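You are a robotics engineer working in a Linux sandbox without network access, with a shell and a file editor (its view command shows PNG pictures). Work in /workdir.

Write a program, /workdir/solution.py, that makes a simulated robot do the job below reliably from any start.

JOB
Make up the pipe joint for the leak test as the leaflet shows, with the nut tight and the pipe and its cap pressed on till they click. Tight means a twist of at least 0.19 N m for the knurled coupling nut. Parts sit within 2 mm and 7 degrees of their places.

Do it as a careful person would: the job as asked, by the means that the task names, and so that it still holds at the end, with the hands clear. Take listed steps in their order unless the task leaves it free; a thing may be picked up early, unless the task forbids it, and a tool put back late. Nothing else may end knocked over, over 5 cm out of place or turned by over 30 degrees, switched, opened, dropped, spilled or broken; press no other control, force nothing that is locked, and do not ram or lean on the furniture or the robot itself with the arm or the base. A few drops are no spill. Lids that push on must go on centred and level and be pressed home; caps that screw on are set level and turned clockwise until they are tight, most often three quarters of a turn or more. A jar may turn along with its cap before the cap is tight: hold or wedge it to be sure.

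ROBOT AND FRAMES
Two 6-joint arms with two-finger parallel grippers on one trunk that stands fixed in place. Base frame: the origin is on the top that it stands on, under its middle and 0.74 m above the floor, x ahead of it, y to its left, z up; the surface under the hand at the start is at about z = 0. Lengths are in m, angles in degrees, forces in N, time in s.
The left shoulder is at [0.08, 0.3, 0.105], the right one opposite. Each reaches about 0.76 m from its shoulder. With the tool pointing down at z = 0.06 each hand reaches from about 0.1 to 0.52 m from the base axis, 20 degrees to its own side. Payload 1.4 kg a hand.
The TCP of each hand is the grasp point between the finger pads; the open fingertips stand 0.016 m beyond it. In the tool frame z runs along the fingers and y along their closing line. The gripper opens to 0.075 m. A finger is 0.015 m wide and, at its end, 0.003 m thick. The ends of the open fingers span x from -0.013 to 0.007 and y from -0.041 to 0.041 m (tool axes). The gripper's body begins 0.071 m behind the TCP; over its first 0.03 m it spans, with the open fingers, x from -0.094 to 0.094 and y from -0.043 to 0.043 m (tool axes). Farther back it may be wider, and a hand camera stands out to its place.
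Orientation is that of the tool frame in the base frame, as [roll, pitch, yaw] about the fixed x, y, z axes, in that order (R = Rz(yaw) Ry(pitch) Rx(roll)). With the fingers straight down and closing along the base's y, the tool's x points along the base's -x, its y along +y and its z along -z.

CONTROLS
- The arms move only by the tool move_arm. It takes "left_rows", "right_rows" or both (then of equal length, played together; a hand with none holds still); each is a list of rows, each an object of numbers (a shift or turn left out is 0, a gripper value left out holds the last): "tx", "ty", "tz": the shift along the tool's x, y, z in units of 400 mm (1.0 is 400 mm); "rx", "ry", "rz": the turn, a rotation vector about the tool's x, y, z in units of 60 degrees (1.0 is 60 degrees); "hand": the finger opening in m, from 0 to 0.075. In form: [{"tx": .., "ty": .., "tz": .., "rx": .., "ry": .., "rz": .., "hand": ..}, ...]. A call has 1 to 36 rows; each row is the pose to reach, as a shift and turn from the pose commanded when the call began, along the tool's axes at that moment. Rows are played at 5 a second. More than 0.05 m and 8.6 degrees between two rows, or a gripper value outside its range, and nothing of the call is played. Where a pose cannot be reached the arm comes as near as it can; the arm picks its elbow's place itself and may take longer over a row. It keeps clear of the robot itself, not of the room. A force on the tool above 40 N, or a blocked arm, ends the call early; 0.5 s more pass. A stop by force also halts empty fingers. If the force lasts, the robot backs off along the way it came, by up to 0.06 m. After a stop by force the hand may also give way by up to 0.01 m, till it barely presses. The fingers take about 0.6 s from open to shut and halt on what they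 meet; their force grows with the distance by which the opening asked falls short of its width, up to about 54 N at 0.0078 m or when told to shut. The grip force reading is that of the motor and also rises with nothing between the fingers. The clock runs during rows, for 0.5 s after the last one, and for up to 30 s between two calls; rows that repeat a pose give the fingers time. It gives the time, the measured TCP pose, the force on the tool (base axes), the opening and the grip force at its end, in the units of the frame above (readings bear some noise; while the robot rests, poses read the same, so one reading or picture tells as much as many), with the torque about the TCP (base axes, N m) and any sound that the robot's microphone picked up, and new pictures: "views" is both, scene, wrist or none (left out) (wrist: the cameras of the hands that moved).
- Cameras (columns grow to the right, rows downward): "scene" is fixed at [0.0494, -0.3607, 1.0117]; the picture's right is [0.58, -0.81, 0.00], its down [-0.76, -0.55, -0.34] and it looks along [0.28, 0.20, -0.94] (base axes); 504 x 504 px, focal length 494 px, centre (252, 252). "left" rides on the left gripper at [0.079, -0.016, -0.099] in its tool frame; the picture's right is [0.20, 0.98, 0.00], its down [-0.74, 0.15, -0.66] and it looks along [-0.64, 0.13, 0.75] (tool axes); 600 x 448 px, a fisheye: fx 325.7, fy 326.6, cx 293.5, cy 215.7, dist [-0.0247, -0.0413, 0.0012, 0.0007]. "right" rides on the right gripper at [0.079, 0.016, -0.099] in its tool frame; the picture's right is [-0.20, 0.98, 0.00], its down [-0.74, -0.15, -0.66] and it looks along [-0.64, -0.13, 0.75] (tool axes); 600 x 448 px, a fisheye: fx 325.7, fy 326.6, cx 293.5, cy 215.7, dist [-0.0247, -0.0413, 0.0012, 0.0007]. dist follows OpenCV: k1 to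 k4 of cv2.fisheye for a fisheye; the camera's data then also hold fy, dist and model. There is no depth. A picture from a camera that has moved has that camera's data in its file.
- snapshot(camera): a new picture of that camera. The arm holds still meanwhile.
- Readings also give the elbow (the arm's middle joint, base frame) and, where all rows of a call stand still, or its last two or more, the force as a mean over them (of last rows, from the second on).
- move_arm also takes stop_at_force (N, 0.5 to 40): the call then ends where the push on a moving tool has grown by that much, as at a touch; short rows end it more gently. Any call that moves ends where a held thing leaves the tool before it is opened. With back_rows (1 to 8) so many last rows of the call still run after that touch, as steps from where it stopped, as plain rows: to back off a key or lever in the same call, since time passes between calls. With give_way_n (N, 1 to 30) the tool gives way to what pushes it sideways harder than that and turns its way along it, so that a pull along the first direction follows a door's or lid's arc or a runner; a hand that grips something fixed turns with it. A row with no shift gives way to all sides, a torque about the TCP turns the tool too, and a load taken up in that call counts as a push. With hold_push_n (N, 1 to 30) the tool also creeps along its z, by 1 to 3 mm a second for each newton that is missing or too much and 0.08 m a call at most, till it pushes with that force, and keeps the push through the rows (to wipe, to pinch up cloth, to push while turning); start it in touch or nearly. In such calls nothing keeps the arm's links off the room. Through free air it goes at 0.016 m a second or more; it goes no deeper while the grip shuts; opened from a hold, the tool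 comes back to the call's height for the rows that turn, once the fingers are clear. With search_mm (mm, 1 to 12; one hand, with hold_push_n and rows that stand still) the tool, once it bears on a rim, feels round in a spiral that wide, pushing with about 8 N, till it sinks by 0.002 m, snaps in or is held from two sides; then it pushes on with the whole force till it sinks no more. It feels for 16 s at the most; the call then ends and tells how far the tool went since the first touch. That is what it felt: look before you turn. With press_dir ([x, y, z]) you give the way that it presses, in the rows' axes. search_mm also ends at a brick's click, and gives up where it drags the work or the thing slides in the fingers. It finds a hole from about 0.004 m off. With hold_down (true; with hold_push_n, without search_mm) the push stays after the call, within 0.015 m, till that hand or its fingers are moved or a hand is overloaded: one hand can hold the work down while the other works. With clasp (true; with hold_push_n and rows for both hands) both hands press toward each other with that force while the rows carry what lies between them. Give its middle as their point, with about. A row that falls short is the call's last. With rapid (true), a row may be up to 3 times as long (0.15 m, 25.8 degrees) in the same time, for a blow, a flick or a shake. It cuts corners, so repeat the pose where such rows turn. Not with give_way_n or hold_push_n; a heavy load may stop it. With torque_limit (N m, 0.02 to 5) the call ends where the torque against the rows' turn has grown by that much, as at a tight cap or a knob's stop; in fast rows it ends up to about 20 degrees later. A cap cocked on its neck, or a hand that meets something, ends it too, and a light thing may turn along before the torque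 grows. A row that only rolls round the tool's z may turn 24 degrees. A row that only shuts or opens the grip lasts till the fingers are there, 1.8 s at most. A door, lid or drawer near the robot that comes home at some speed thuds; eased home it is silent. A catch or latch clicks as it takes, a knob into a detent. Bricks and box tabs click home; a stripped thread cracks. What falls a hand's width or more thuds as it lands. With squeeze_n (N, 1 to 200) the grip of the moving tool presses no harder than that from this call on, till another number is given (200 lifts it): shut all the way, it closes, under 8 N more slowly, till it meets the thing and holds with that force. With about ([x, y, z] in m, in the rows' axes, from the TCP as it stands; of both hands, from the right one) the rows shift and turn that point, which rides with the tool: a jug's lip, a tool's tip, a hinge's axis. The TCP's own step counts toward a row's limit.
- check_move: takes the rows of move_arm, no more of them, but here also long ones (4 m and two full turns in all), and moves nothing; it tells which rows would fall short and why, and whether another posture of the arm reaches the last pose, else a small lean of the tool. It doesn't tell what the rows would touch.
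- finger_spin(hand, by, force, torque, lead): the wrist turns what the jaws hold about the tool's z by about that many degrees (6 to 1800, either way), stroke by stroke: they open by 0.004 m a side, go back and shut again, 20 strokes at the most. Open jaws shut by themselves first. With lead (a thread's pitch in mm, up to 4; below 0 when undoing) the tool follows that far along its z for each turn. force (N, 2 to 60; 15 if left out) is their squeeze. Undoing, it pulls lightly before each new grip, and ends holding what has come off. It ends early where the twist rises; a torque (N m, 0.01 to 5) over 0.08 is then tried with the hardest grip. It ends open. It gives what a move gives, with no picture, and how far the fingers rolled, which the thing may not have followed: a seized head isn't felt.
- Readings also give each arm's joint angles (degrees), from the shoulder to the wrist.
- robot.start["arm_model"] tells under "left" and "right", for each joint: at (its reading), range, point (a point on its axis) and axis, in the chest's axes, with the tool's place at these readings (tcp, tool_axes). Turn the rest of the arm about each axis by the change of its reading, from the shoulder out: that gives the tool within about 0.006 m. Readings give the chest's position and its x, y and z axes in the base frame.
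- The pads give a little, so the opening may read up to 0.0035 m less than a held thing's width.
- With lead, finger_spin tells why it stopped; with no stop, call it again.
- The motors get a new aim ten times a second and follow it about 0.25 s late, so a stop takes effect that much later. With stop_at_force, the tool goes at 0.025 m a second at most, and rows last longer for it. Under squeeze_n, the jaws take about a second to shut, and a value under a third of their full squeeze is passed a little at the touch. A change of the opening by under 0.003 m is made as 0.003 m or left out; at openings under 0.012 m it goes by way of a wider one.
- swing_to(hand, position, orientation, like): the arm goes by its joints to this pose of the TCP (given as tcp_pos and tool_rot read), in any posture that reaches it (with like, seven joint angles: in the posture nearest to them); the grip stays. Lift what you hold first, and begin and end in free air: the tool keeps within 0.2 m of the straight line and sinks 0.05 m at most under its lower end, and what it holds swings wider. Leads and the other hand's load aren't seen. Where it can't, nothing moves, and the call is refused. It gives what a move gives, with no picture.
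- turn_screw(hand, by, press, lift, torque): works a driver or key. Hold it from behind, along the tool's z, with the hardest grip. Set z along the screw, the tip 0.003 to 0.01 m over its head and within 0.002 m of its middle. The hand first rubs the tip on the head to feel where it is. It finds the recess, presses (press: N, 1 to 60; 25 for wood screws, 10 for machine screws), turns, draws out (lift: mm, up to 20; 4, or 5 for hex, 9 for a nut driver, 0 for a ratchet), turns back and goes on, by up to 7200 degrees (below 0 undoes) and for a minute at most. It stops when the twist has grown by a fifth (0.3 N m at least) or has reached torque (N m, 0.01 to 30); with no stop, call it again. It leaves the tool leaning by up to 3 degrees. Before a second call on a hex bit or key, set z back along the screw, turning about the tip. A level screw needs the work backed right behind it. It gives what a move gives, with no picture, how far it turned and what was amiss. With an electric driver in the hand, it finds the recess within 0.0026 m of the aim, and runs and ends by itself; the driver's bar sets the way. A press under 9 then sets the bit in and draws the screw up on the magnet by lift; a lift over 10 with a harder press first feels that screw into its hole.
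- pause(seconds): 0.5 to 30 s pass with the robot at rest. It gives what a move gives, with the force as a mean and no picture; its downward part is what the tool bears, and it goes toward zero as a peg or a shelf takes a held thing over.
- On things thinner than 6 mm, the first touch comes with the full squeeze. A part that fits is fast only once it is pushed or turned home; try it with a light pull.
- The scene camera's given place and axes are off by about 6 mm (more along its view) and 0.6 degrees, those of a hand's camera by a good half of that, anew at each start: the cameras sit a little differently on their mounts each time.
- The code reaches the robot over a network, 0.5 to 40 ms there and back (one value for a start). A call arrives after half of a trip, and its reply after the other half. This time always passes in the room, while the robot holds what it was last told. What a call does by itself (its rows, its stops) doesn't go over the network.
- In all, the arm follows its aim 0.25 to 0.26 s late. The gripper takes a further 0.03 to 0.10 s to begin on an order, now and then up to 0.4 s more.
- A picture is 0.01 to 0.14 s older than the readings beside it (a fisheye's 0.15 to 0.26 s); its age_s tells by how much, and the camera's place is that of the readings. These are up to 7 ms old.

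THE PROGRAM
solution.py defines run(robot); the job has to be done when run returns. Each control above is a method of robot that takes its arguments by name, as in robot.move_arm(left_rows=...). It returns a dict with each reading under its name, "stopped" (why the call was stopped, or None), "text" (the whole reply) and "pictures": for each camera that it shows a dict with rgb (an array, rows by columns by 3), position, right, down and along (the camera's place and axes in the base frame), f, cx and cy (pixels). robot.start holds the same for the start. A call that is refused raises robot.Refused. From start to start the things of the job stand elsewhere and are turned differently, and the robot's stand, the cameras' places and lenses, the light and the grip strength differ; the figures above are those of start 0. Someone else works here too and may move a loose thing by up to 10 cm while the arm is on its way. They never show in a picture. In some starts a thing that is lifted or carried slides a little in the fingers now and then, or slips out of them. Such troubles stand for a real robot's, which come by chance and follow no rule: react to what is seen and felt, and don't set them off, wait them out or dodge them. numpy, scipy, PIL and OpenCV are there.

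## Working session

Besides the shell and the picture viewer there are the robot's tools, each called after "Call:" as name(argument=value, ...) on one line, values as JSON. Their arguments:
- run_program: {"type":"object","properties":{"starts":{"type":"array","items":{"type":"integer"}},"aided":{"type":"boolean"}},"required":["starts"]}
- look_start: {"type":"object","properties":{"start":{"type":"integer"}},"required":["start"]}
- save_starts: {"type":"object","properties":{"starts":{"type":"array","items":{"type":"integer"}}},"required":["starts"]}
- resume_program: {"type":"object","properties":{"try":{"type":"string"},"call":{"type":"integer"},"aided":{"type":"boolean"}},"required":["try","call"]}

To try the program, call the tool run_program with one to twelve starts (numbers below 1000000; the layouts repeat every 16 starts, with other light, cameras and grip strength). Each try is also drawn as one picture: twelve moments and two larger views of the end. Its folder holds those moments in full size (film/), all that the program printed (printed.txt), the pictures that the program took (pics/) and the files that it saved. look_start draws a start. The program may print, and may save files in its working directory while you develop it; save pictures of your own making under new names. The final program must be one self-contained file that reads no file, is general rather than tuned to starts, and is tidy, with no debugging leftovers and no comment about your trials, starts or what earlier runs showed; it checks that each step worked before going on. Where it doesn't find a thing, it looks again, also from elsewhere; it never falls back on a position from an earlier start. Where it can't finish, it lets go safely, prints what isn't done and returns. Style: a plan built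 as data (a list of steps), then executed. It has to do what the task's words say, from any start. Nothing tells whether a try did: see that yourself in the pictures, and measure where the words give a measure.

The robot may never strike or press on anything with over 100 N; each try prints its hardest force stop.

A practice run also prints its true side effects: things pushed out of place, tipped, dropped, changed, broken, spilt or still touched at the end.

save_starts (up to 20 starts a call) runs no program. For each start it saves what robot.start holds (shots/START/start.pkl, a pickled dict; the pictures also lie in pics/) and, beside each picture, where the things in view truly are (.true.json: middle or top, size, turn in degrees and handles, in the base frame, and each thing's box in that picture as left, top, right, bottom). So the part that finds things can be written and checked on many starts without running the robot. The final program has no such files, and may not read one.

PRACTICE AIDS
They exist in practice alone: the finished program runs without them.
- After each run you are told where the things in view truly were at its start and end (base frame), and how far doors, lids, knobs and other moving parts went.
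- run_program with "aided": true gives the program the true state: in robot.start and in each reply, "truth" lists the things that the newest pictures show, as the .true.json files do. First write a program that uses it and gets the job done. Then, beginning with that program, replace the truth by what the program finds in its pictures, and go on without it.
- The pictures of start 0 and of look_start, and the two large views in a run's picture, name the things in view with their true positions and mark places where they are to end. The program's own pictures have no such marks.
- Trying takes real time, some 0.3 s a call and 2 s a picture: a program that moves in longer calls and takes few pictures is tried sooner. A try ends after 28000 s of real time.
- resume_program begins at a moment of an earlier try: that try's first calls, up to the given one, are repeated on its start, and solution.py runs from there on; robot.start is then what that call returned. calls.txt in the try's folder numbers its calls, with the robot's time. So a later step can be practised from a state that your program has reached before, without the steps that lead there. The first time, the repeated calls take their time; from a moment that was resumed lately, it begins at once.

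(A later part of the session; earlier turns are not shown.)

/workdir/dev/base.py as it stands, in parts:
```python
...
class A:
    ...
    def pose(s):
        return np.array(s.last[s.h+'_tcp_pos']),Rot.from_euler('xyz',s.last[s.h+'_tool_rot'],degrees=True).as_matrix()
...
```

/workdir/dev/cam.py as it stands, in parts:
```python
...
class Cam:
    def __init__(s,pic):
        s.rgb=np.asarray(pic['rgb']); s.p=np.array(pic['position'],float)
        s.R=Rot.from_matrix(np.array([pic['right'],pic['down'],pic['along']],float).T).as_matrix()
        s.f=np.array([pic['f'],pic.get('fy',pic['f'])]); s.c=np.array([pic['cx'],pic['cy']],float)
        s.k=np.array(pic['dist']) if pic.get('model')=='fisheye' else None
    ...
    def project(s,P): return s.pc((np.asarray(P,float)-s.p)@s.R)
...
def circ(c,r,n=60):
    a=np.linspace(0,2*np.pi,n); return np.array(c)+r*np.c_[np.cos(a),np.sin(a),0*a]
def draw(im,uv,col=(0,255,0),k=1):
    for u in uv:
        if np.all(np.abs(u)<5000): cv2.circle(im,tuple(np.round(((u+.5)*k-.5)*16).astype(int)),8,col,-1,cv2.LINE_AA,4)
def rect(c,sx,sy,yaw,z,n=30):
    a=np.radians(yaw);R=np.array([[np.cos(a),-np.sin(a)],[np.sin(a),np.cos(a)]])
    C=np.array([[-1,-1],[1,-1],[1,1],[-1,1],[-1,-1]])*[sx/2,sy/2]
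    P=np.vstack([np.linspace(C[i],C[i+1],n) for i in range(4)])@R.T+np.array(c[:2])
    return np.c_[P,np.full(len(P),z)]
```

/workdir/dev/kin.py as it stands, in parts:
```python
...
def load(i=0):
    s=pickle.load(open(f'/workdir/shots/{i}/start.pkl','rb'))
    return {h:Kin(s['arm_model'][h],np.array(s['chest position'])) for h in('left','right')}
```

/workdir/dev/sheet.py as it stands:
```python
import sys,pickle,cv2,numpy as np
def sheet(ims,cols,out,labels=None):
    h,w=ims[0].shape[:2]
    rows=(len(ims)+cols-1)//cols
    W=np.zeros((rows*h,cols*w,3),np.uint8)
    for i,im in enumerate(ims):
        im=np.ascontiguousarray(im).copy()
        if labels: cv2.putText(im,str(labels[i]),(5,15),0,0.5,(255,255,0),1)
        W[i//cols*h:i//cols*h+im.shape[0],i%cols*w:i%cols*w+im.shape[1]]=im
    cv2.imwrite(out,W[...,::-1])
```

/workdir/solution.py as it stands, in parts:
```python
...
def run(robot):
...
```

```bash
cd /workdir/dev; python3 - <<'E'
from sheet import *
L=pickle.load(open('../runs/004_start10/log.pkl','rb'))
for i,l in enumerate(L[14:30],14):
    r=l[3]; T={t['name']:t['centre'] for t in r.get('truth',[])}
    print(i,l[0],r['right_tcp_pos'],r['right_tool_rot'],r['right_ft_force'],T.get('ring board'),T.get('grip ring'),T.get('pipe liner'),T.get('thrust ring'))
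L=pickle.load(open('../runs/004_start7/log.pkl','rb'))
P=[(i,l[0],l[3]['pictures']['left']['rgb']) for i,l in enumerate(L) if l[1]=='snapshot']
sheet([(255*(P[i][2]/255.)**.7).astype(np.uint8) for i in (0,1,5)],3,'/tmp/a.png')
E
```

```text
14 stand [0.3306, -0.2151, 0.1501] [179.7, 21.0, -162.3] [-1.2, -1.2, -1.6] [0.395, 0.08, 0.012] [0.44, 0.04, 0.023] [0.44, 0.12, 0.022] [0.387, 0.127, 0.014]
15 rb [0.3301, 0.004, 0.1417] [179.9, 15.1, -131.7] [-3.3, -4.8, -2.1] [0.395, 0.08, 0.012] [0.44, 0.04, 0.023] [0.44, 0.12, 0.022] [0.387, 0.127, 0.014]
16 rubber seal [0.33, 0.0183, 0.0715] [180.0, 14.9, -130.4] [-0.8, -1.7, -0.3] [0.395, 0.08, 0.012] [0.44, 0.04, 0.023] [0.44, 0.12, 0.022] [0.387, 0.127, 0.014]
17 rubber seal [0.3486, 0.0378, 0.057] [-179.9, 19.4, -130.3] [-1.2, -1.7, -0.4] [0.395, 0.08, 0.012] [0.44, 0.04, 0.023] [0.44, 0.12, 0.022] [0.387, 0.127, 0.014]
18 rubber seal [0.3377, 0.0263, 0.061] [180.0, 44.5, -130.5] [0.9, 2.4, 0.5] [0.395, 0.08, 0.012] [0.44, 0.04, 0.023] [0.44, 0.12, 0.022] [0.387, 0.127, 0.014]
19 grip ring [0.4162, 0.0212, 0.0732] [179.5, 21.1, -137.8] [-6.5, -5.2, -2.4] [0.395, 0.08, 0.012] [0.44, 0.04, 0.023] [0.44, 0.12, 0.022] [0.387, 0.127, 0.014]
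20 grip ring [0.4395, 0.0377, 0.0573] [-179.9, 24.5, -138.4] [0.8, 0.3, -0.2] [0.395, 0.08, 0.012] [0.44, 0.04, 0.023] [0.44, 0.12, 0.022] [0.387, 0.127, 0.014]
21 grip ring [0.4277, 0.029, 0.0613] [-179.5, 44.6, -138.1] [1.8, 1.7, 0.8] [0.395, 0.08, 0.012] [0.44, 0.04, 0.023] [0.44, 0.12, 0.022] [0.387, 0.127, 0.014]
22 thrust ring [0.3705, 0.1021, 0.0797] [179.9, 16.9, -127.6] [-7.1, -7.6, -3.4] [0.395, 0.08, 0.012] [0.44, 0.04, 0.023] [0.44, 0.12, 0.022] [0.387, 0.127, 0.014]
23 thrust ring [0.3871, 0.1291, 0.0633] [179.5, 20.6, -127.3] [-0.3, -1.9, 3.2] [0.401, 0.091, 0.012] [0.445, 0.049, 0.023] [0.447, 0.129, 0.022] [0.394, 0.137, 0.014]
24 thrust ring [0.3811, 0.1211, 0.0553] [-179.4, 42.9, -127.1] [1.7, 3.5, 1.3] [0.41, 0.103, 0.012] [0.45, 0.058, 0.023] [0.459, 0.137, 0.022] [0.407, 0.15, 0.014]
25 pipe liner [0.4372, 0.1171, 0.0824] [179.6, 27.6, -132.0] [-5.1, -5.0, 0.2] [0.41, 0.102, 0.012] [0.451, 0.056, 0.023] [0.459, 0.136, 0.022] [0.407, 0.149, 0.014]
26 pipe liner [0.4474, 0.1229, 0.0694] [-179.5, 28.5, -132.2] [-0.8, -0.8, 4.7] [0.41, 0.102, 0.012] [0.463, 0.061, 0.023] [0.459, 0.136, 0.022] [0.407, 0.149, 0.014]
27 pipe liner [0.4445, 0.1187, 0.0476] [-179.8, 42.4, -132.7] [3.9, 5.6, 0.8] [0.42, 0.11, 0.012] [0.48, 0.077, 0.023] [0.466, 0.147, 0.022] [0.413, 0.157, 0.014]
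28 rb [0.3302, 0.0032, 0.1471] [179.2, 15.2, -131.6] [0.2, 0.3, -0.2] [0.42, 0.11, 0.012] [0.47, 0.064, 0.024] [0.466, 0.147, 0.022] [0.413, 0.157, 0.014]
29 stand [0.3319, -0.2151, 0.183] [-179.7, 20.1, -162.4] [3.2, 2.3, 2.8] [0.42, 0.11, 0.012] [0.47, 0.064, 0.024] [0.466, 0.147, 0.022] [0.413, 0.157, 0.014]
```

View /tmp/a.png

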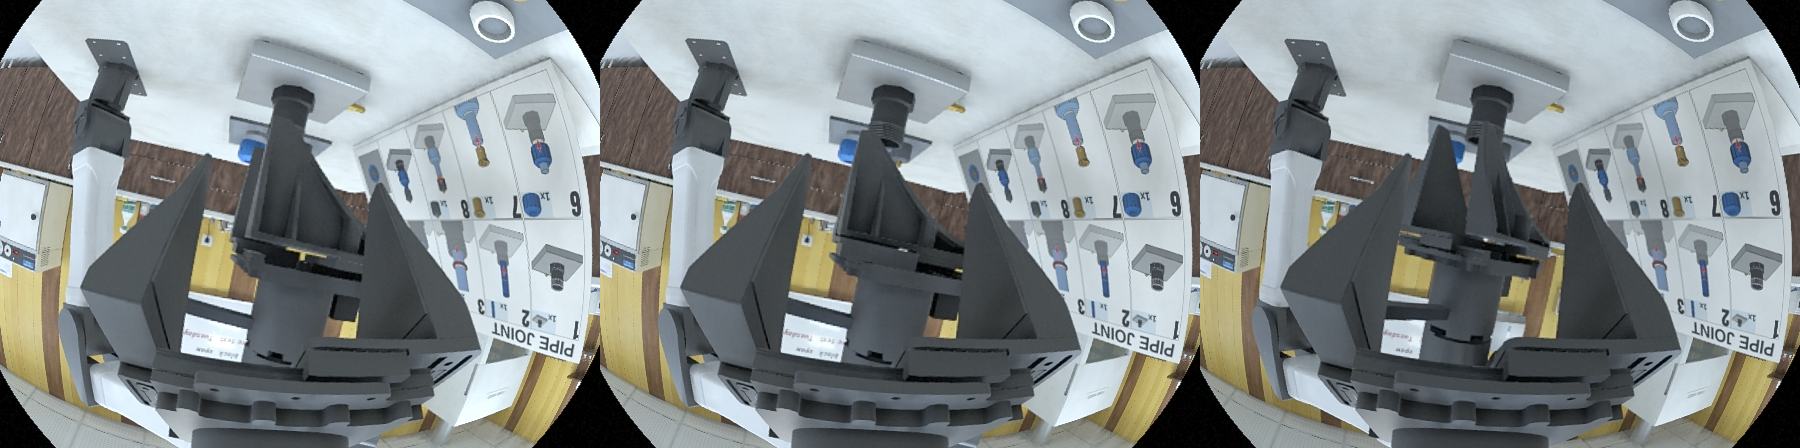

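```bash
cd /workdir/dev; python3 - <<'E'
from sheet import *
from cam import *
L=pickle.load(open('../runs/004_start10/log.pkl','rb'))
ims=[]
for i in (4,17,22,23,26,27):
    r=L[i][3];c=Cam(r['pictures']['right']);im=c.rgb.copy()
    for t in r['truth']:
        if 'board' in t['name']: draw(im,c.project(rect(t['centre'],.17,.19,t['yaw'],.008)))
        elif 'stand' in t['name']:
            draw(im,c.project(rect(t['centre'],.13,.13,t['yaw'],.02)));draw(im,c.project(circ(t['centre'][:2]+[.085],.021)))
        elif 'leaf' not in t['name']: draw(im,c.project(circ(t['centre'][:2]+[t['foot_top_z'][1]],t['size'][0]/2)))
    print(r['right_joint angles'])
    ims.append(im[:300])
sheet(ims,3,'/tmp/a.png')
E
```

```text
[17.4, 0.9, 0.0, 105.7, 49.3, 90.1, 0.2]
[49.5, 31.0, 0.0, 80.4, 49.2, 90.0, -0.2]
[52.3, 55.3, 0.0, 33.1, 74.7, 89.8, -0.1]
[52.5, 67.2, 0.0, 14.2, 78.1, 89.4, -0.1]
[47.6, 67.4, 0.0, 14.2, 69.8, 90.4, -0.2]
[47.5, 40.6, 0.0, 74.7, 22.3, 90.3, 0.2]
```

View /tmp/a.png

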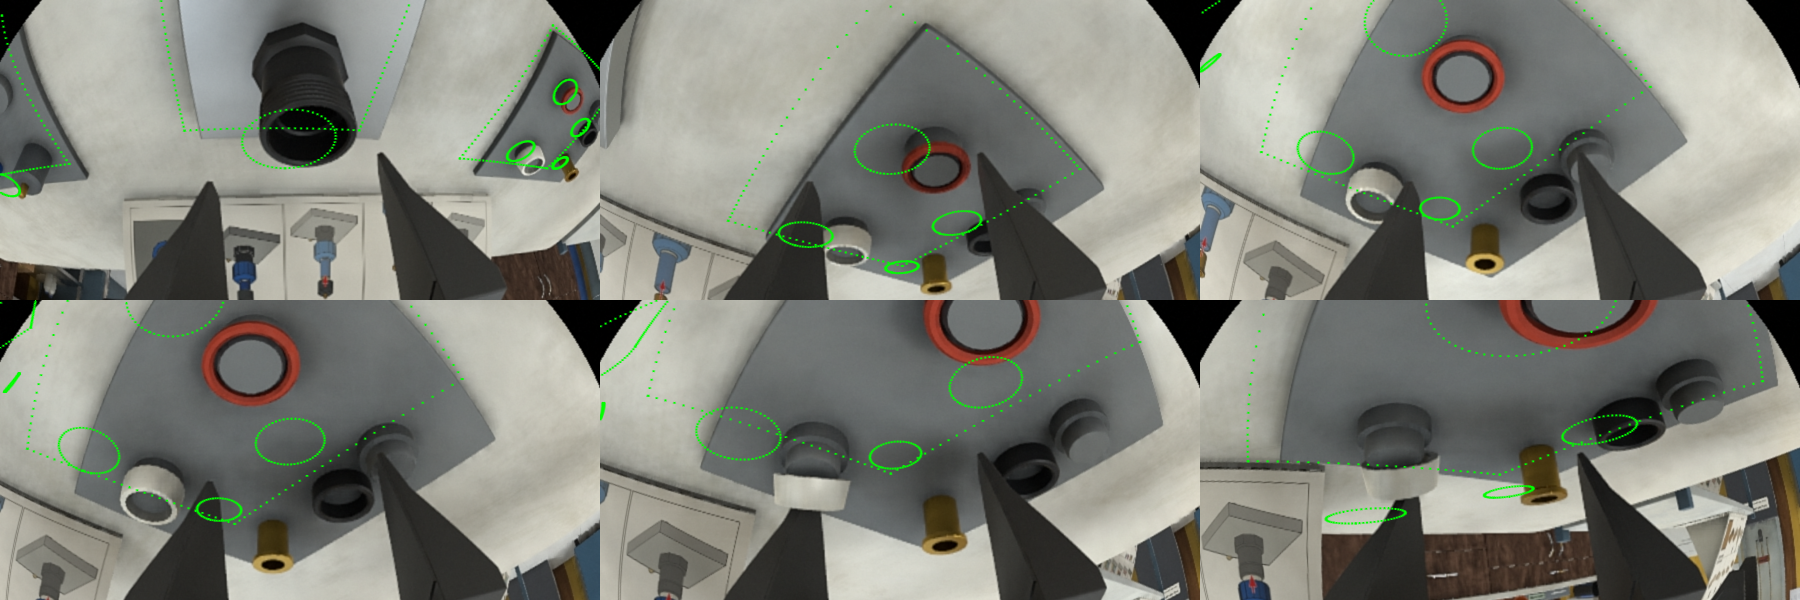

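```bash
mkdir -p /workdir/src; cd /workdir/src; cat > a_head.py <<'E'
import cv2
import numpy as np
from scipy import ndimage
from scipy.spatial.transform import Rotation

MM = 0.001
UP = np.array([0.0, 0.0, 1.0])


# ---------------------------------------------------------------- geometry

def unit(v):
    v = np.asarray(v, float)
    return v / np.maximum(np.linalg.norm(v, axis=-1, keepdims=True), 1e-12)


def turn(rotvec):
    return Rotation.from_rotvec(rotvec).as_matrix()


def angle_between(a, b):
    return float(np.degrees(np.arccos(np.clip(unit(a) @ unit(b), -1, 1))))


def aligning(a, b):
    """The shortest turn that takes direction a to direction b."""
    return turn(unit(np.cross(a, b)) * np.radians(angle_between(a, b)))


class Pose:
    """A place p and a turn R."""

    def __init__(self, p=(0, 0, 0), R=None):
        self.p = np.array(p, float)
        self.R = np.eye(3) if R is None else np.array(R, float)

    def __matmul__(self, other):
        return Pose(self.R @ other.p + self.p, self.R @ other.R)

    def __call__(self, points):
        return np.asarray(points, float) @ self.R.T + self.p

    def inv(self):
        return Pose(-self.R.T @ self.p, self.R.T)

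    def moved(self, step):
        """Shifted by step[:3] and turned about its own origin by step[3:], in the outer axes."""
        return Pose(self.p + step[:3], turn(step[3:]) @ self.R)

    def shifted(self, shift):
        return Pose(self.p + shift, self.R)

    def minus(self, other):
        return np.r_[self.p - other.p, Rotation.from_matrix(self.R @ other.R.T).as_rotvec()]

    @property
    def axis(self):
        return self.R[:, 2]
E
cat > b_shapes.py <<'E'


# ---------------------------------------------------------------- shapes

# Colour channels; each reads higher on its material than on what surrounds it.
LIGHT, DARK, RED, BLUE, BRASS = range(5)
CHANNELS = np.array([[0.30, 0.50, 0.20], [-0.30, -0.50, -0.20], [0.9, -0.6, -0.3],
                     [-0.7, 0.0, 0.7], [0.5, 0.3, -0.8]], np.float32)


class Edges:
    """Edge points, the way along each, the way into its stronger side, its channel and its curve."""
    FIELDS = ("point", "along", "inward", "channel", "curve", "tag")

    def __init__(self, *values):
        for name, value in zip(self.FIELDS, values):
            setattr(self, name, np.asarray(value))

    def __getitem__(self, keep):
        return Edges(*(getattr(self, name)[keep] for name in self.FIELDS))

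    def __len__(self):
        return len(self.point)

    @staticmethod
    def join(parts):
        return Edges(*(np.concatenate([getattr(e, name) for e in parts]) for name in Edges.FIELDS))

    def placed(self, pose):
        return Edges(pose(self.point), self.along @ pose.R.T, self.inward @ pose.R.T,
                     self.channel, self.curve, self.tag)


class Turned:
    """A solid of revolution about z, from a closed profile that runs up its outer wall.

    A corner is (radius, height, marks) in mm. Its marks say what to look for in a picture:
    o  its circle where that is an outline,     h  the same, as the lit rim of a dark hole,
    c  its circle where it is a crease,         s  the outline of the wall up to the next corner,
    b  its circle as the foot of a brass stud,  n  circle and wall are of brass.
    """

    def __init__(self, channel, corners):
        self.channel = channel
        self.marks = [c[2] for c in corners]
        self.set_profile(np.array([c[:2] for c in corners], float) * MM)

    def set_profile(self, rz):
        self.rz = rz
        self.run = unit(np.roll(rz, -1, 0) - rz)
        self.normal = np.c_[self.run[:, 1], -self.run[:, 0]]
        self.radius, self.height = rz[:, 0].max(), rz[:, 1].max()

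    def edges(self, eye, spacing):
        parts = []
        for i, marks in enumerate(self.marks):
            channel = BRASS if "n" in marks else self.channel
            if set(marks) & set("ohcb"):
                parts.append(self._circle(i, marks, channel, eye, spacing))
            if "s" in marks:
                parts += self._wall(i, channel, eye, spacing)
        found = Edges.join(parts)
        return found[~self.hides(found.point + 0.15 * MM * found.tag[:, 3:], eye)]

    def _circle(self, i, marks, channel, eye, spacing):
        r, z = self.rz[i]
        phi = np.linspace(0, 2 * np.pi, max(12, int(2 * np.pi * r / spacing)), endpoint=False)
        out = np.c_[np.cos(phi), np.sin(phi), 0 * phi]

        def spun(v):
            return v[0] * out + v[1] * UP

        point = spun((r, z))
        view = unit(eye - point)
        before, after = ((spun(self.normal[k]) * view).sum(1) for k in (i - 1, i))
        crease = (before > 0) & (after > 0)
        outline = before * after < 0
        after_is_lit = self.normal[i, 1] > self.normal[i - 1, 1]
        if "b" in marks:
            keep, use_after, channels = crease, crease, np.full(len(phi), BRASS)
        else:
            keep = (outline & bool(set(marks) & set("oh"))) | (crease & ("c" in marks))
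            use_after = np.where(crease, after_is_lit, after > 0)
            channels = np.where(crease | ("h" in marks), LIGHT, channel)
        inward = np.where(use_after[:, None], spun(self.run[i]), -spun(self.run[i - 1]))
        lift = spun(unit(self.normal[i] + self.normal[i - 1]))
        tag = np.c_[np.full(len(phi), i), 0 * phi, phi, lift]
        return Edges(point, np.cross(UP, out), inward, channels, 4 * i + crease, tag)[keep]

    def _wall(self, i, channel, eye, spacing):
        a, b = self.rz[i], self.rz[(i + 1) % len(self.rz)]
        nr, nz = self.normal[i]
        reach = nr * np.hypot(eye[0], eye[1])
        lean = nr * a[0] + nz * (a[1] - eye[2])
        if abs(lean) >= abs(reach):
            return []
        count = max(1, int(np.linalg.norm(b - a) / spacing))
        share = (np.arange(count) + 0.5) / count
        rz = a + share[:, None] * (b - a)
        parts = []
        for side in (0, 1):
            phi = np.arctan2(eye[1], eye[0]) + (2 * side - 1) * np.arccos(lean / reach)
            out = np.array([np.cos(phi), np.sin(phi), 0])
            one = np.ones((count, 1))
            normal = one * (nr * out + nz * UP)
            parts.append(Edges(rz[:, :1] * out + rz[:, 1:] * UP, one * (self.run[i, 0] * out + self.run[i, 1] * UP),
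                               -normal, np.full(count, channel), np.full(count, 4 * i + 2 + side),
                               np.c_[one * i, share, one * phi, normal]))
        return parts

    def hides(self, points, eye):
        """Which of the points have this solid between them and the eye."""
        d = eye - points
        hit = np.zeros(len(points), bool)
        dd, pd, pp = (d[:, :2] ** 2).sum(1), (points[:, :2] * d[:, :2]).sum(1), (points[:, :2] ** 2).sum(1)
        with np.errstate(divide="ignore", invalid="ignore"):
            for (r0, z0), (r1, z1) in zip(self.rz, np.roll(self.rz, -1, 0)):
                if abs(z1 - z0) < 1e-5:
                    s = (z0 - points[:, 2]) / d[:, 2]
                    r2 = pp + s * (2 * pd + s * dd)
                    hit |= (s > 0) & (s < 1) & (r2 >= min(r0, r1) ** 2) & (r2 <= max(r0, r1) ** 2)
                elif max(r0, r1) > 0:
                    k = (r1 - r0) / (z1 - z0)
                    e, f = r0 + k * (points[:, 2] - z0), k * d[:, 2]
                    a, b = dd - f * f, pd - e * f
                    root = np.sqrt(b * b - a * (pp - e * e))
                    for s in ((root - b) / a, (-root - b) / a):
                        z = points[:, 2] + s * d[:, 2]
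                        hit |= (s > 0) & (s < 1) & (z >= min(z0, z1)) & (z <= max(z0, z1))
        return hit


class Plate:
    """A flat box that lies on the table; sizes in mm."""

    def __init__(self, length, width, height, channel):
        self.half = np.array([length, width]) * MM / 2
        self.height, self.channel = height * MM, channel
        self.radius = float(np.linalg.norm(self.half))

    def edges(self, eye, spacing):
        parts = []
        for i, out in enumerate(np.array([[1.0, 0, 0], [0, 1, 0], [-1, 0, 0], [0, -1, 0]])):
            along = np.cross(UP, out)
            depth, span = self.half[i % 2], self.half[1 - i % 2] - 3 * MM
            s = np.linspace(-span, span, max(4, int(span / spacing)))[:, None]
            one = np.ones_like(s)
            facing = (eye @ out - depth) / np.linalg.norm(eye - depth * out)
            line = depth * out + s * along
            tag = np.c_[one * i, s, one * 0, one * out]
            if not 0 < facing < 0.12:
                channel = LIGHT if facing > 0 else self.channel
                parts.append(Edges(line + self.height * UP, one * along, -one * out, np.full(len(s), channel),
                                   np.full(len(s), 4 * i + (facing > 0)), tag))
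        return Edges.join(parts)

    def hides(self, points, eye):
        return np.zeros(len(points), bool)


def torus(middle, half_width, half_height):
    a = np.linspace(0, 2 * np.pi, 16, endpoint=False) + np.pi / 16
    return [(middle + half_width * np.cos(t), half_height * (1 + np.sin(t)), "os") for t in a]


SHAPES = {
    "plate": Plate(130, 130, 20, LIGHT),
    "board": Plate(170, 190, 8, DARK),
    "fitting": Turned(DARK, [(0, 20, ""), (25, 20, ""), (25, 33, ""), (20, 33, "s"), (20, 68, ""), (21, 68, "s"),
                             (21, 85, "oc"), (17.5, 85, "hc"), (17.5, 66, ""), (13, 66, ""), (13, 40, ""), (0, 40, "")]),
    "pipe": Turned(BLUE, [(10, 0, ""), (12.5, 0, "os"), (12.5, 120, "o"), (10, 120, "hc")]),
    "seal": Turned(RED, torus(15, 2, 2.5)),
    "thrust ring": Turned(DARK, [(13, 0, ""), (17, 0, "os"), (17, 12, "oc"), (13, 12, "hc")]),
    "grip ring": Turned(LIGHT, [(13, 0, ""), (17.5, 0, "os"), (17.5, 5, "os"), (15, 13, "o"), (13, 13, "hc")]),
    "liner": Turned(BRASS, [(7.5, 0, ""), (9.5, 0, "os"), (9.5, 25, ""), (12.5, 25, "os"), (12.5, 27, "o"), (7.5, 27, "hc")]),
    "nut": Turned(BLUE, [(21.5, 0, ""), (26, 0, "os"), (26, 32, "os"), (19, 42, "o"), (13.3, 42, "hc"), (13.3, 38, ""),
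                         (21.5, 28, "")]),
    "cap": Turned(DARK, [(13, 0, ""), (19.5, 0, "os"), (19.5, 30, "oc"), (17, 33, "o"), (4, 33, "bns"), (4, 46, "on"),
                         (0, 46, ""), (0, 28, ""), (13, 28, "")]),
}
E
cat > c_vision.py <<'E'


# ---------------------------------------------------------------- pictures

class Thing:
    """A shape at a pose. Its freedom is the spread (m, rad) of each of the six ways that it may lie off."""

    def __init__(self, kind, pose, freedom=(0, 0, 0, 0, 0, 0)):
        self.kind, self.shape, self.pose = kind, SHAPES[kind], pose
        self.freedom = np.array(freedom, float)
        self.seen = 0.0

    def hides(self, points, eye):
        back = self.pose.inv()
        return self.shape.hides(back(points), back(eye))


class View:
    """One picture, its lens and the pose of its camera (x right, y down, z along the view)."""

    def __init__(self, picture):
        self.rgb = np.asarray(picture["rgb"])
        axes = np.array([picture["right"], picture["down"], picture["along"]], float).T
        self.pose = Pose(picture["position"], Rotation.from_matrix(axes).as_matrix())
        self.focal = np.array([picture["f"], picture.get("fy", picture["f"])], float)
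        self.centre = np.array([picture["cx"], picture["cy"]], float)
        self.dist = np.array(picture["dist"], float) if picture.get("model") == "fisheye" else None
        self.size = np.array(self.rgb.shape[1::-1])
        self.blind = np.zeros(self.rgb.shape[:2], np.uint8)
        if self.dist is not None:
            v, u = np.indices(self.blind.shape)
            self.blind[np.hypot(u - self.centre[0], v - self.centre[1]) > 285] = 1
        self.maps = self._channel_maps()

    def _channel_maps(self):
        """The picture, white-balanced and levelled on its bright greys, in each colour channel."""
        rgb = self.rgb.astype(np.float32)
        sample = rgb[::4, ::4].reshape(-1, 3)
        sample = sample[sample.max(1) < 250]
        level = sample.mean(1)
        white = np.median(sample[level >= np.percentile(level, 65)], 0)
        self.colour = (rgb / white * (white.mean() / max(white.mean(), 150.0))).astype(np.float32)
        return self.colour @ CHANNELS.T

    def _bend(self, theta):
        t2, k = theta * theta, self.dist
        return 1 + t2 * (k[0] + t2 * (k[1] + t2 * (k[2] + t2 * k[3])))

    def pixels(self, local):
        if self.dist is None:
            return local[..., :2] / np.maximum(local[..., 2:], 1e-6) * self.focal + self.centre
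        r = np.maximum(np.hypot(local[..., 0], local[..., 1]), 1e-12)
        theta = np.minimum(np.arctan2(r, local[..., 2]), 1.4)
        return local[..., :2] * (theta * self._bend(theta) / r)[..., None] * self.focal + self.centre

    def project(self, points):
        return self.pixels((np.asarray(points, float) - self.pose.p) @ self.pose.R)

    def rays(self, uv):
        m = (np.asarray(uv, float) - self.centre) / self.focal
        if self.dist is None:
            return unit(np.concatenate([m, np.ones_like(m[..., :1])], -1)) @ self.pose.R.T
        d = np.maximum(np.linalg.norm(m, axis=-1, keepdims=True), 1e-12)
        theta = d
        for _ in range(10):
            theta = np.minimum(d / self._bend(theta), 1.4)
        return np.concatenate([m * np.sin(theta) / d, np.cos(theta)], -1) @ self.pose.R.T

    def on_level(self, uv, z):
        rays = self.rays(uv)
        return self.pose.p + rays * (z - self.pose.p[2]) / np.minimum(rays[..., 2:], -1e-3)

    def shows(self, uv, margin=3):
        inside = ((uv >= margin) & (uv <= self.size - 1 - margin)).all(-1)
        at = np.clip(np.round(uv), 0, self.size - 1).astype(int)
        return inside & (self.blind[at[..., 1], at[..., 0]] == 0)

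    def read(self, uv, channel):
        """Interpolated values at uv (points, samples, 2), each point in its own channel."""
        x = np.clip(uv[..., 0], 0, self.size[0] - 1.001)
        y = np.clip(uv[..., 1], 0, self.size[1] - 1.001)
        i, j = x.astype(int), y.astype(int)
        x, y, c, m = x - i, y - j, channel[:, None], self.maps
        return (m[j, i, c] * (1 - x) + m[j, i + 1, c] * x) * (1 - y) + (m[j + 1, i, c] * (1 - x) + m[j + 1, i + 1, c] * x) * y

    def outline(self, thing, others=(), spacing_px=3.0):
        """The edges of a thing that the camera can see, their pixels and their inward normals."""
        eye = self.pose.p
        spacing = spacing_px * np.linalg.norm(thing.pose.p - eye) / self.focal[0]
        edges = thing.shape.edges(thing.pose.inv()(eye), spacing).placed(thing.pose)
        uv = self.project(edges.point)
        keep = self.shows(uv)
        edges, uv = edges[keep], uv[keep]
        along = unit(self.project(edges.point + 1e-4 * edges.along) - uv)
        normal = np.c_[-along[:, 1], along[:, 0]]
        normal *= np.sign(((self.project(edges.point + 1e-4 * edges.inward) - uv) * normal).sum(1))[:, None]
        keep = np.ones(len(uv), bool)
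        for other in others:
            if other is not thing and isinstance(other.shape, Turned) and len(uv):
                keep &= ~other.hides(edges.point + 0.3 * MM * unit(eye - edges.point), eye)
        return edges[keep], uv[keep], normal[keep]

    def slopes(self, edges, uv, normal, reach):
        """How steeply each point's channel rises along its normal, pooled with its neighbours on the curve."""
        offsets = np.arange(-reach - 2, reach + 2.01, 0.5)
        line = uv[:, None] + offsets[:, None] * normal[:, None]
        side = np.c_[-normal[:, 1], normal[:, 0]][:, None]
        values = sum(self.read(line + k * side, edges.channel) for k in (-1, 0, 1)) / 3
        slope = 2 * ndimage.gaussian_filter1d(values, 1.6, axis=1, order=1, mode="nearest")
        slope *= self.shows(line, 1)
        joined = ((np.diff(edges.curve) == 0) & (np.linalg.norm(np.diff(uv, axis=0), axis=1) < 15))[:, None]
        pooled, count = slope.copy(), np.ones((len(uv), 1))
        pooled[1:] += 0.6 * joined * slope[:-1]
        pooled[:-1] += 0.6 * joined * slope[1:]
        count[1:] += 0.6 * joined
        count[:-1] += 0.6 * joined
        return offsets[3:-3], (pooled / count)[:, 3:-3]

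    def find_edges(self, edges, uv, normal, reach):
        """For each point, how far along its normal the real edge lies, and how well that shows (0 to 1)."""
        offsets, slope = self.slopes(edges, uv, normal, reach)
        left, mid, right = slope[:, :-2], slope[:, 1:-1], slope[:, 2:]
        peaks = np.where((mid >= left) & (mid > right) & (mid > 0), mid, 0)
        best = np.argmax(peaks * np.exp(-0.5 * (offsets[1:-1] / (0.7 * reach)) ** 2), 1)
        rows = np.arange(len(uv))
        a, b, c = left[rows, best], mid[rows, best], right[rows, best]
        shift = offsets[1:-1][best] + 0.25 * np.clip((a - c) / np.minimum(a - 2 * b + c, -1e-9), -1, 1)
        return shift, np.clip((peaks[rows, best] - 0.003) / 0.02, 0, 1)

    def shift_rates(self, points, normal):
        """Pixels along the normal for each metre that a point moves along x, y and z."""
        uv = self.project(points)
        return np.stack([((self.project(points + 1e-5 * e) - uv) * normal).sum(1) / 1e-5 for e in np.eye(3)], 1)
E
cd ../dev; cat > lib.py <<'E'
import glob,pickle,sys
for _f in sorted(glob.glob('/workdir/src/[a-y]_*.py')):
    exec(compile(open(_f).read(),_f,'exec'),globals())
from sheet import sheet
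np.set_printoptions(precision=2,suppress=True,linewidth=170)
KIND={'rubber seal':'seal','thrust ring':'thrust ring','grip ring':'grip ring','pipe liner':'liner','marked pipe':'pipe','knurled coupling nut':'nut','push-on cap':'cap'}
def yawR(d): return turn(np.radians(d)*UP)
def true_things(truth):
    T={}
    for t in truth:
        c=t['centre'];n=t['name']
        if n in KIND: T[n]=Thing(KIND[n],Pose([c[0],c[1],t['foot_top_z'][0]]))
        elif 'board' in n: T[n]=Thing('board',Pose([c[0],c[1],0],yawR(t['yaw'])))
        elif 'stand' in n:
            T['plate']=Thing('plate',Pose([c[0],c[1],0],yawR(t['yaw'])));T['fitting']=Thing('fitting',Pose([c[0],c[1],0]))
    return T
def overlay(view,things,k=2,reach=2.5,box=None,gamma=0.8):
    im=(255*(view.rgb/255.)**gamma).astype(np.uint8)
    im=cv2.resize(im,None,fx=k,fy=k,interpolation=cv2.INTER_CUBIC)
    for t in things:
        e,uv,n=view.outline(t,things)
        if not len(e): continue
        s,w=view.find_edges(e,uv,n,reach)
        for u,ss,ww in zip(uv,s,w):
            col=(0,255,0) if ww>0.2 and abs(ss)<0.8 else (255,0,255)
            cv2.circle(im,tuple(np.round(((u+.5)*k-.5)*16).astype(int)),10,col,-1,cv2.LINE_AA,4)
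    if box is not None: im=im[int(box[1]*k):int(box[3]*k),int(box[0]*k):int(box[2]*k)]
    return im
E
python3 - <<'E'
from lib import *
L=pickle.load(open('../runs/003_start3/log.pkl','rb'))
ims=[]
for i in (76,78):
    im=L[i][3]['pictures']['right']['rgb'][140:400,90:530]
    im=cv2.resize((255*(im/255.)**.55).astype(np.uint8),None,fx=2,fy=2,interpolation=cv2.INTER_CUBIC)
    ims.append(im)
sheet(ims,2,'/tmp/a.png')
E
```

```text
(no output)
```

View /tmp/a.png

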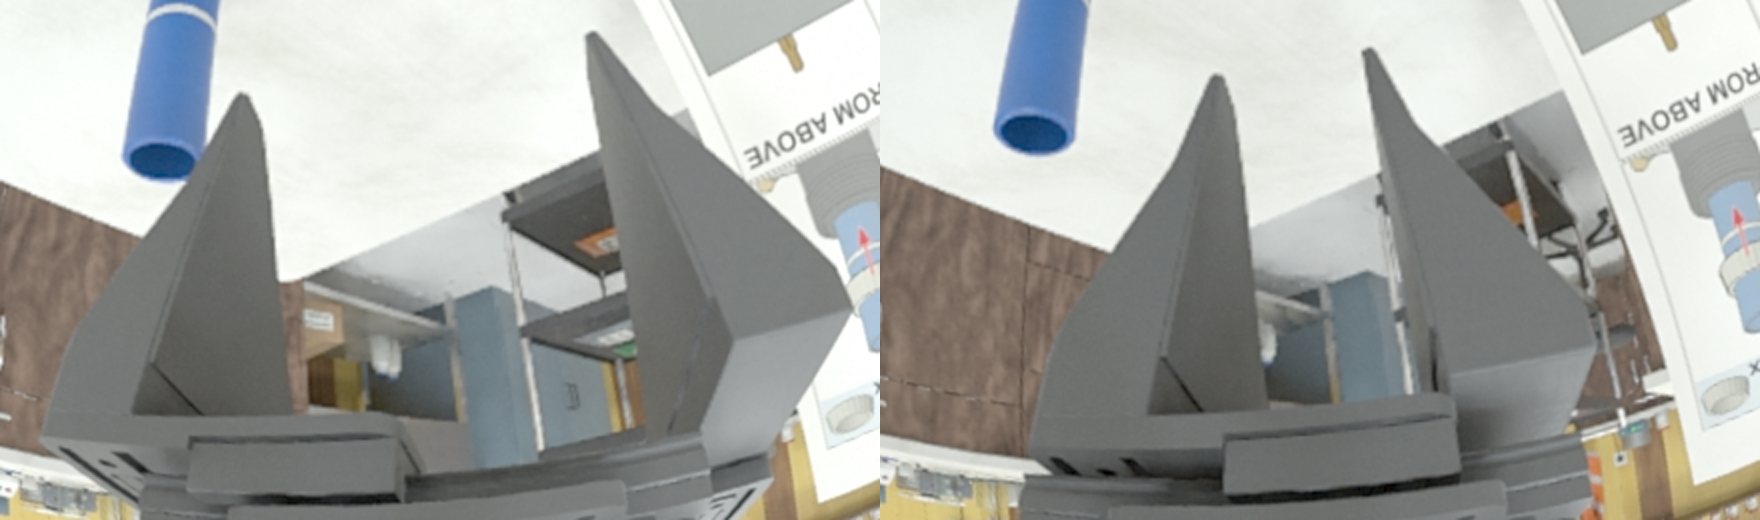

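```bash
cd /workdir/dev; cat >> lib.py <<'E'
def read_pose(r,h='right'): return Pose(r[h+'_tcp_pos'],Rotation.from_euler('xyz',r[h+'_tool_rot'],degrees=True).as_matrix())
E
python3 - <<'E'
from lib import *
# nominal mount
for run in ('003_start3','004_start1','004_start7','004_start10'):
    L=pickle.load(open(f'../runs/{run}/log.pkl','rb'))
    M=[read_pose(l[3]).inv()@View(l[3]['pictures']['right']).pose for l in L if 'right' in l[3].get('pictures',{})]
    D=np.array([m.minus(M[0]) for m in M]); m=M[0].moved(D.mean(0))
    print(run,m.p*1000,Rotation.from_matrix(m.R).as_rotvec().round(4).tolist(),(D.std(0)*[1e3,1e3,1e3,57,57,57]))
L=pickle.load(open('../runs/003_start3/log.pkl','rb'))
v=View(L[76][3]['pictures']['right']); v.pose=read_pose(L[76][3]).inv()@v.pose
def bp(uv,y,off=0):
    uv=np.array(uv,float)/2+[90-off,140]-.25
    r=v.rays(uv); return (v.pose.p+r*(y-v.pose.p[1])/r[:,1:2])*1000
print(bp([(245,94),(258,115),(268,160),(277,260),(291,412),(215,160),(153,360),(133,412)],-.0375))
print(bp([(590,33),(587,60),(600,150),(620,280),(648,440),(735,338),(700,430)],.0375))
print(bp([(1220,74),(1232,100),(1243,180),(1256,300),(1266,408),(1167,355),(1150,412)],-.015,440))
def tri(a,b,dy):
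    ra=v.rays(np.array(a)/2+[89.75,139.75]); rb=v.rays(np.array(b)/2+[89.75-440,139.75])
    s=np.linalg.lstsq(np.c_[ra,-rb],np.array([0,-dy,0]),rcond=None)[0]
    return (v.pose.p+s[0]*ra)*1000
print(tri((242,94),(1216,74),.0225),tri((42,440),(1028,440),.0225),tri((153,360),(1167,355),.0225),tri((65,355),(1045,360),.0225))
print(tri((592,33),(1368,48),-.0225),tri((735,338),(1450,372),-.0225),tri((850,310),(1595,345),-.0225),tri((660,107),(1418,128),-.0225))
E
```

```text
003_start3 [ 79.87  16.74 -98.25] [-0.5141, -0.6322, 1.6904] [0.25 0.38 0.16 0.05 0.04 0.03]
004_start1 [ 79.58  16.18 -98.53] [-0.5154, -0.6334, 1.6899] [0.33 0.23 0.22 0.04 0.03 0.03]
004_start7 [ 79.02  16.42 -97.97] [-0.5142, -0.6324, 1.689] [0.38 0.31 0.19 0.04 0.04 0.03]
004_start10 [ 79.63  15.84 -97.97] [-0.5157, -0.6319, 1.6892] [0.51 0.21 0.24 0.03 0.03 0.02]
[[  3.69 -37.5   20.56]
 [ -4.22 -37.5   22.68]
 [-14.09 -37.5   17.44]
 [-28.78 -37.5   -1.74]
 [-48.28 -37.5  -32.07]
 [  6.64 -37.5   -5.4 ]
 [  7.84 -37.5  -51.83]
 [  9.6  -37.5  -61.88]]
[[ 14.77  37.5    4.04]
 [  5.8   37.5    8.38]
 [ -9.21  37.5   -1.93]
 [-25.77  37.5  -22.42]
 [-33.95  37.5  -54.27]
 [ 24.59  37.5  -68.2 ]
 [  3.08  37.5  -68.77]]
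[[  3.01 -15.    22.43]
 [ -6.82 -15.    25.65]
 [-20.34 -15.    12.26]
 [-36.5  -15.   -10.64]
 [-48.36 -15.   -32.45]
 [  8.84 -15.   -52.6 ]
 [ 11.9  -15.   -62.98]]
[  4.74 -37.57  19.18] [  2.98 -60.44 -65.08] [  6.32 -38.64 -50.85] [  0.56 -63.34 -46.05]
[ 5.84 40.81 17.95] [  6.26  44.5  -58.28] [  3.65  64.83 -57.54] [  6.92  46.89 -10.8 ]
```

```bash
cd /workdir/dev; cat > off.py <<'E'
from lib import *
def finger_mask(view,opening,mount):
    v=view; m=np.zeros_like(v.blind)
    for sg in(-1,1):
        for hull in ([(7,0,19),(7,4,19),(-6,0,21),(-16,0,13),(-38,0,-12),(7,9,-12),(7,0,-12)],[(7,0,-11),(7,9,-11),(-38,0,-11),(-50,0,-35),(-50,0,-70),(8,0,-70),(8,29,-65),(6,29,-46)]):
            P=np.array(hull,float)*MM; P[:,1]=sg*(P[:,1]+opening/2)
            cv2.fillConvexPoly(m,cv2.convexHull(np.round(v.pixels(mount.inv()(P))).astype(np.int32)),1)
    m[335:]=1
    v.blind|=cv2.dilate(m,np.ones((13,13),np.uint8))
def fit_cam(v,things,reaches=(12,8,6,4,3,2,2),sig=(0.02,0.1)):
    p0=v.pose; prior=np.diag(1/np.repeat(sig,3)**2)
    for reach in reaches:
        E=[v.outline(t,things) for t in things]; E=[e for e in E if len(e[0])>2]
        S=[v.find_edges(*e,reach) for e in E]
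        P=np.vstack([e[0].point for e in E]);N=np.vstack([e[2] for e in E])
        s=np.concatenate([x[0] for x in S]);w=np.concatenate([x[1] for x in S])
        G=v.shift_rates(P,N); J=-np.c_[G,np.cross(P-v.pose.p,G)]
        d=np.zeros(6); e0=v.pose.minus(p0)
        for it in range(4):
            ww=w/(1+((s-J@d)/(reach/3))**2)/(reach/2)**2/4
            H=J.T@(J*ww[:,None])
            d=np.linalg.solve(H+prior,J.T@(ww*s)-prior@e0)
        v.pose=v.pose.moved(d)
    r=s-J@d
    return (w*(np.abs(r)<1)).sum()/len(w),len(w),H
def coarse(v,things,span=70):
    best=[]
    m=cv2.GaussianBlur(v.maps,(0,0),2.5); gy,gx=np.gradient(m,axis=(0,1)); 
    p0=v.pose
    for dz in (-0.03,-0.015,0,0.015,0.03):
        v.pose=p0.shifted(UP*dz)
        E=[v.outline(t,things,7) for t in things]; E=[e for e in E if len(e[0])>2]
        P=np.vstack([e[0].point for e in E]);N=np.vstack([e[2] for e in E]);C=np.concatenate([e[0].channel for e in E])
        g=np.arange(-0.05,0.0501,0.002); D=np.stack(np.meshgrid(g,g,[0]),-1).reshape(-1,3)
        uv=v.project(P[None]-D[:,None]); ok=v.shows(uv); a=np.clip(np.round(uv),0,v.size-1).astype(int)
        sl=gx[a[...,1],a[...,0],C]*N[:,0]+gy[a[...,1],a[...,0],C]*N[:,1]
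        sc=(np.clip(sl/0.02,-0.3,1)*ok).sum(1)/len(P)
        i=sc.argmax(); best.append((sc[i],v.pose.shifted(D[i])))
    return sorted(best,key=lambda b:-b[0])[:3]
if __name__=='__main__':
  out={}
  for run in sys.argv[1:]:
    L=pickle.load(open(f'../runs/{run}/log.pkl','rb')); res=[]; T={}
    for i,l in enumerate(L):
        r=l[3]
        T.update(true_things(r.get('truth',[])))
        if 'right' not in r.get('pictures',{}) or l[0] in('fing',''): continue
        v=View(r['pictures']['right']); tool=read_pose(r); rep=v.pose
        finger_mask(v,r['right_opening'],tool.inv()@rep)
        th=[t for t in T.values() if np.linalg.norm(t.pose.p[:2]-tool.p[:2])<0.22]
        c=[]
        for sc,p in coarse(v,th):
            v.pose=p; q,n,H=fit_cam(v,th); c.append((q,n,v.pose,H))
        q,n,v.pose,H=max(c,key=lambda x:x[0])
        d=v.pose.minus(rep)
        print(run,i,l[0][:6],'q %.2f'%q,n,d[:3]*1000,np.degrees(d[3:]))
        res.append((i,q,v.pose.p,v.pose.R,H,{k:(t.kind,t.pose.p,t.pose.R) for k,t in T.items() if t in th}))
    pickle.dump(res,open(f'fit_{run}.pkl','wb'))
E
(python3 off.py 004_start1 003_start3 > o1.txt &  python3 off.py 004_start7 004_start10 >o2.txt; wait); cut -c5- o1.txt | head -36; grep start10 o2.txt | cut -c12- | head -30
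```

```text
start1 1 stand q 0.76 177 [ 17.69 -11.25   7.17] [-4.46  2.8   3.63]
start1 2 stand q 0.80 203 [ 20.49 -10.15   8.36] [-4.3   3.32  4.04]
start1 3 stand q 0.84 220 [24.63 -7.53  7.78] [-3.75  3.36  4.5 ]
start1 4 stand q 0.70 241 [ 18.25 -10.21   1.89] [-5.32  2.45  3.15]
start1 5 stand q 0.71 259 [ 17.15 -11.26   2.68] [-5.24  2.74  3.42]
start1 6 stand q 0.72 239 [17.78 -9.9   2.04] [-5.29  2.35  3.12]
start1 7 stand q 0.75 241 [ 19.13 -11.39   1.59] [-5.47  2.3   2.95]
start1 8 stand q 0.68 238 [17.97 -9.69  2.23] [-5.34  2.35  3.2 ]
start1 9 stand q 0.70 223 [17.24 -8.39  2.46] [-5.17  2.37  2.99]
start1 10 stand q 0.67 240 [ 17.8  -10.45   1.25] [-5.27  2.14  2.83]
start1 11 stand q 0.71 208 [29.63 -4.04  8.59] [-4.2   2.52  4.05]
start1 12 stand q 0.70 241 [12.04 -7.87  2.34] [-3.52  4.44  3.86]
start1 13 stand q 0.56 275 [ 15.11 -13.    -7.36] [-6.18  2.    1.65]
start1 14 stand q 0.84 218 [ 17.49 -11.18   5.29] [-4.91  2.81  3.69]
start1 15 rb q 0.89 409 [ 14.34 -15.72  -0.88] [-5.37 -0.06  3.8 ]
start1 16 rubber q 0.90 372 [ 17.24 -14.78   0.45] [-5.89  0.04  3.96]
start1 17 rubber q 0.81 374 [ 16.49 -15.18  -0.86] [-6.11 -0.08  3.61]
start1 18 rubber q 0.74 423 [ 16.51 -16.32  -7.59] [-6.89 -0.83  2.4 ]
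start1 19 grip r q 0.82 550 [ 13.09 -13.67  -1.03] [-5.66  0.52  3.83]
start1 20 grip r q 0.70 555 [ 11.81 -13.93  -2.16] [-5.9   0.37  3.41]
start1 21 grip r q 0.33 609 [ 13.3  -23.71 -14.78] [-2.38  0.18  3.01]
start1 22 thrust q 0.81 620 [ 18.06 -14.51  -0.97] [-5.88 -0.41  3.91]
start1 23 thrust q 0.76 655 [ 17.67 -15.15  -1.39] [-6.29 -0.49  3.56]
start1 24 thrust q 0.32 695 [ 16.12 -20.11  -9.96] [-3.26 -1.11  1.98]
start1 25 pipe l q 0.77 673 [ 14.69 -14.2   -3.38] [-6.16 -0.39  3.54]
start1 26 pipe l q 0.32 699 [ 11.41 -15.86  -8.46] [-4.22  0.02  1.36]
start1 27 pipe l q 0.26 857 [ 14.28 -19.94 -11.41] [-2.2  -0.86  2.38]
start1 28 rb q 0.87 379 [ 14.07 -13.2    0.05] [-5.59 -0.01  4.14]
start1 29 stand q 0.75 188 [ 17.9  -10.5    5.87] [-4.87  2.87  3.73]
start1 30 cb q 0.76 405 [-4.67  1.63  0.68] [-0.61  4.    4.24]
start1 31 cb q 0.68 387 [-2.07  1.33  1.43] [-0.26  4.35  3.26]
start1 32 cb q 0.73 447 [-3.46  0.87 -3.77] [-1.07  4.95  2.62]
start1 33 cb q 0.72 367 [-4.86  2.69 -0.87] [-0.88  5.4   4.1 ]
start1 34 cb q 0.72 311 [ 6.08 -0.89  3.96] [1.06 3.47 4.38]
start1 35 cb q 0.68 442 [-6.    0.91  0.52] [-0.51  3.85  4.46]
start1 36 cb q 0.92 216 [-5.54  6.86  4.5 ] [-0.47  4.5   3.67]
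 1 stand q 0.80 175 [12.46 -0.4  12.92] [-2.08  4.44 -2.63]
 2 stand q 0.78 198 [15.15 -0.08 14.62] [-2.44  4.75 -2.59]
 3 stand q 0.81 218 [21.02  2.37 15.34] [-2.8   4.41 -2.21]
 4 stand q 0.71 236 [12.73  0.08  7.82] [-2.08  4.66 -2.5 ]
 5 stand q 0.74 254 [11.52 -0.47  8.37] [-1.99  4.88 -2.44]
 6 stand q 0.71 235 [12.79  0.15  8.16] [-2.04  4.89 -2.52]
 7 stand q 0.73 234 [13.46 -2.34  7.36] [-2.1   4.56 -2.65]
 8 stand q 0.69 235 [12.44 -0.08  7.39] [-2.    4.44 -2.44]
 9 stand q 0.70 231 [12.57  1.34  8.77] [-1.77  5.06 -2.45]
 10 stand q 0.72 235 [13.17 -0.84  8.31] [-1.95  4.81 -2.75]
 11 stand q 0.80 211 [14.95 -4.87 12.7 ] [-2.65  4.6  -2.51]
 12 stand q 0.70 219 [23.23  2.14  8.41] [-1.9   5.16 -2.76]
 13 stand q 0.60 274 [ 7.57 -1.8  -5.92] [-0.93  4.3  -2.4 ]
 14 stand q 0.80 212 [12.3  -1.07 11.07] [-1.88  4.82 -2.67]
 15 rb q 0.86 392 [  4.71 -12.4    5.69] [-4.04  2.52 -2.63]
 16 rubber q 0.87 427 [  5.82 -12.18   7.49] [-4.36  2.68 -2.65]
 17 rubber q 0.86 447 [  4.95 -12.61   6.55] [-4.56  2.97 -2.49]
 18 rubber q 0.76 457 [  3.07 -15.16  -4.3 ] [-3.9   3.73 -2.13]
 19 grip r q 0.86 488 [ 0.93 -9.61  5.4 ] [-3.64  3.19 -2.21]
 20 grip r q 0.81 526 [  1.65 -10.8    4.63] [-3.85  3.56 -2.19]
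 21 grip r q 0.70 618 [ -0.04 -12.57  -2.79] [-3.34  4.26 -2.24]
 22 thrust q 0.83 561 [  3.4  -16.47  -4.8 ] [-6.76  4.27 -2.6 ]
 23 thrust q 0.83 701 [ -1.54 -24.75  -3.47] [-5.73  3.77 -2.64]
 24 thrust q 0.70 689 [12.37 -5.33 12.02] [-1.62  1.49 -2.55]
 25 pipe l q 0.72 542 [ -4.28 -19.67 -13.23] [-6.34  5.31 -2.19]
 26 pipe l q 0.44 562 [ -9.27 -29.72 -15.5 ] [-5.6   5.54 -1.6 ]
 27 pipe l q 0.52 690 [ 6.32 -9.03  6.8 ] [-3.    2.92 -2.27]
 28 rb q 0.72 369 [  3.49 -10.34   5.07] [-4.3   2.59 -2.79]
 29 stand q 0.75 197 [13.6   1.56 11.77] [-2.19  4.78 -2.43]
 30 cb q 0.76 383 [ 6.92 15.86  9.11] [ 1.88  4.2  -2.38]
```

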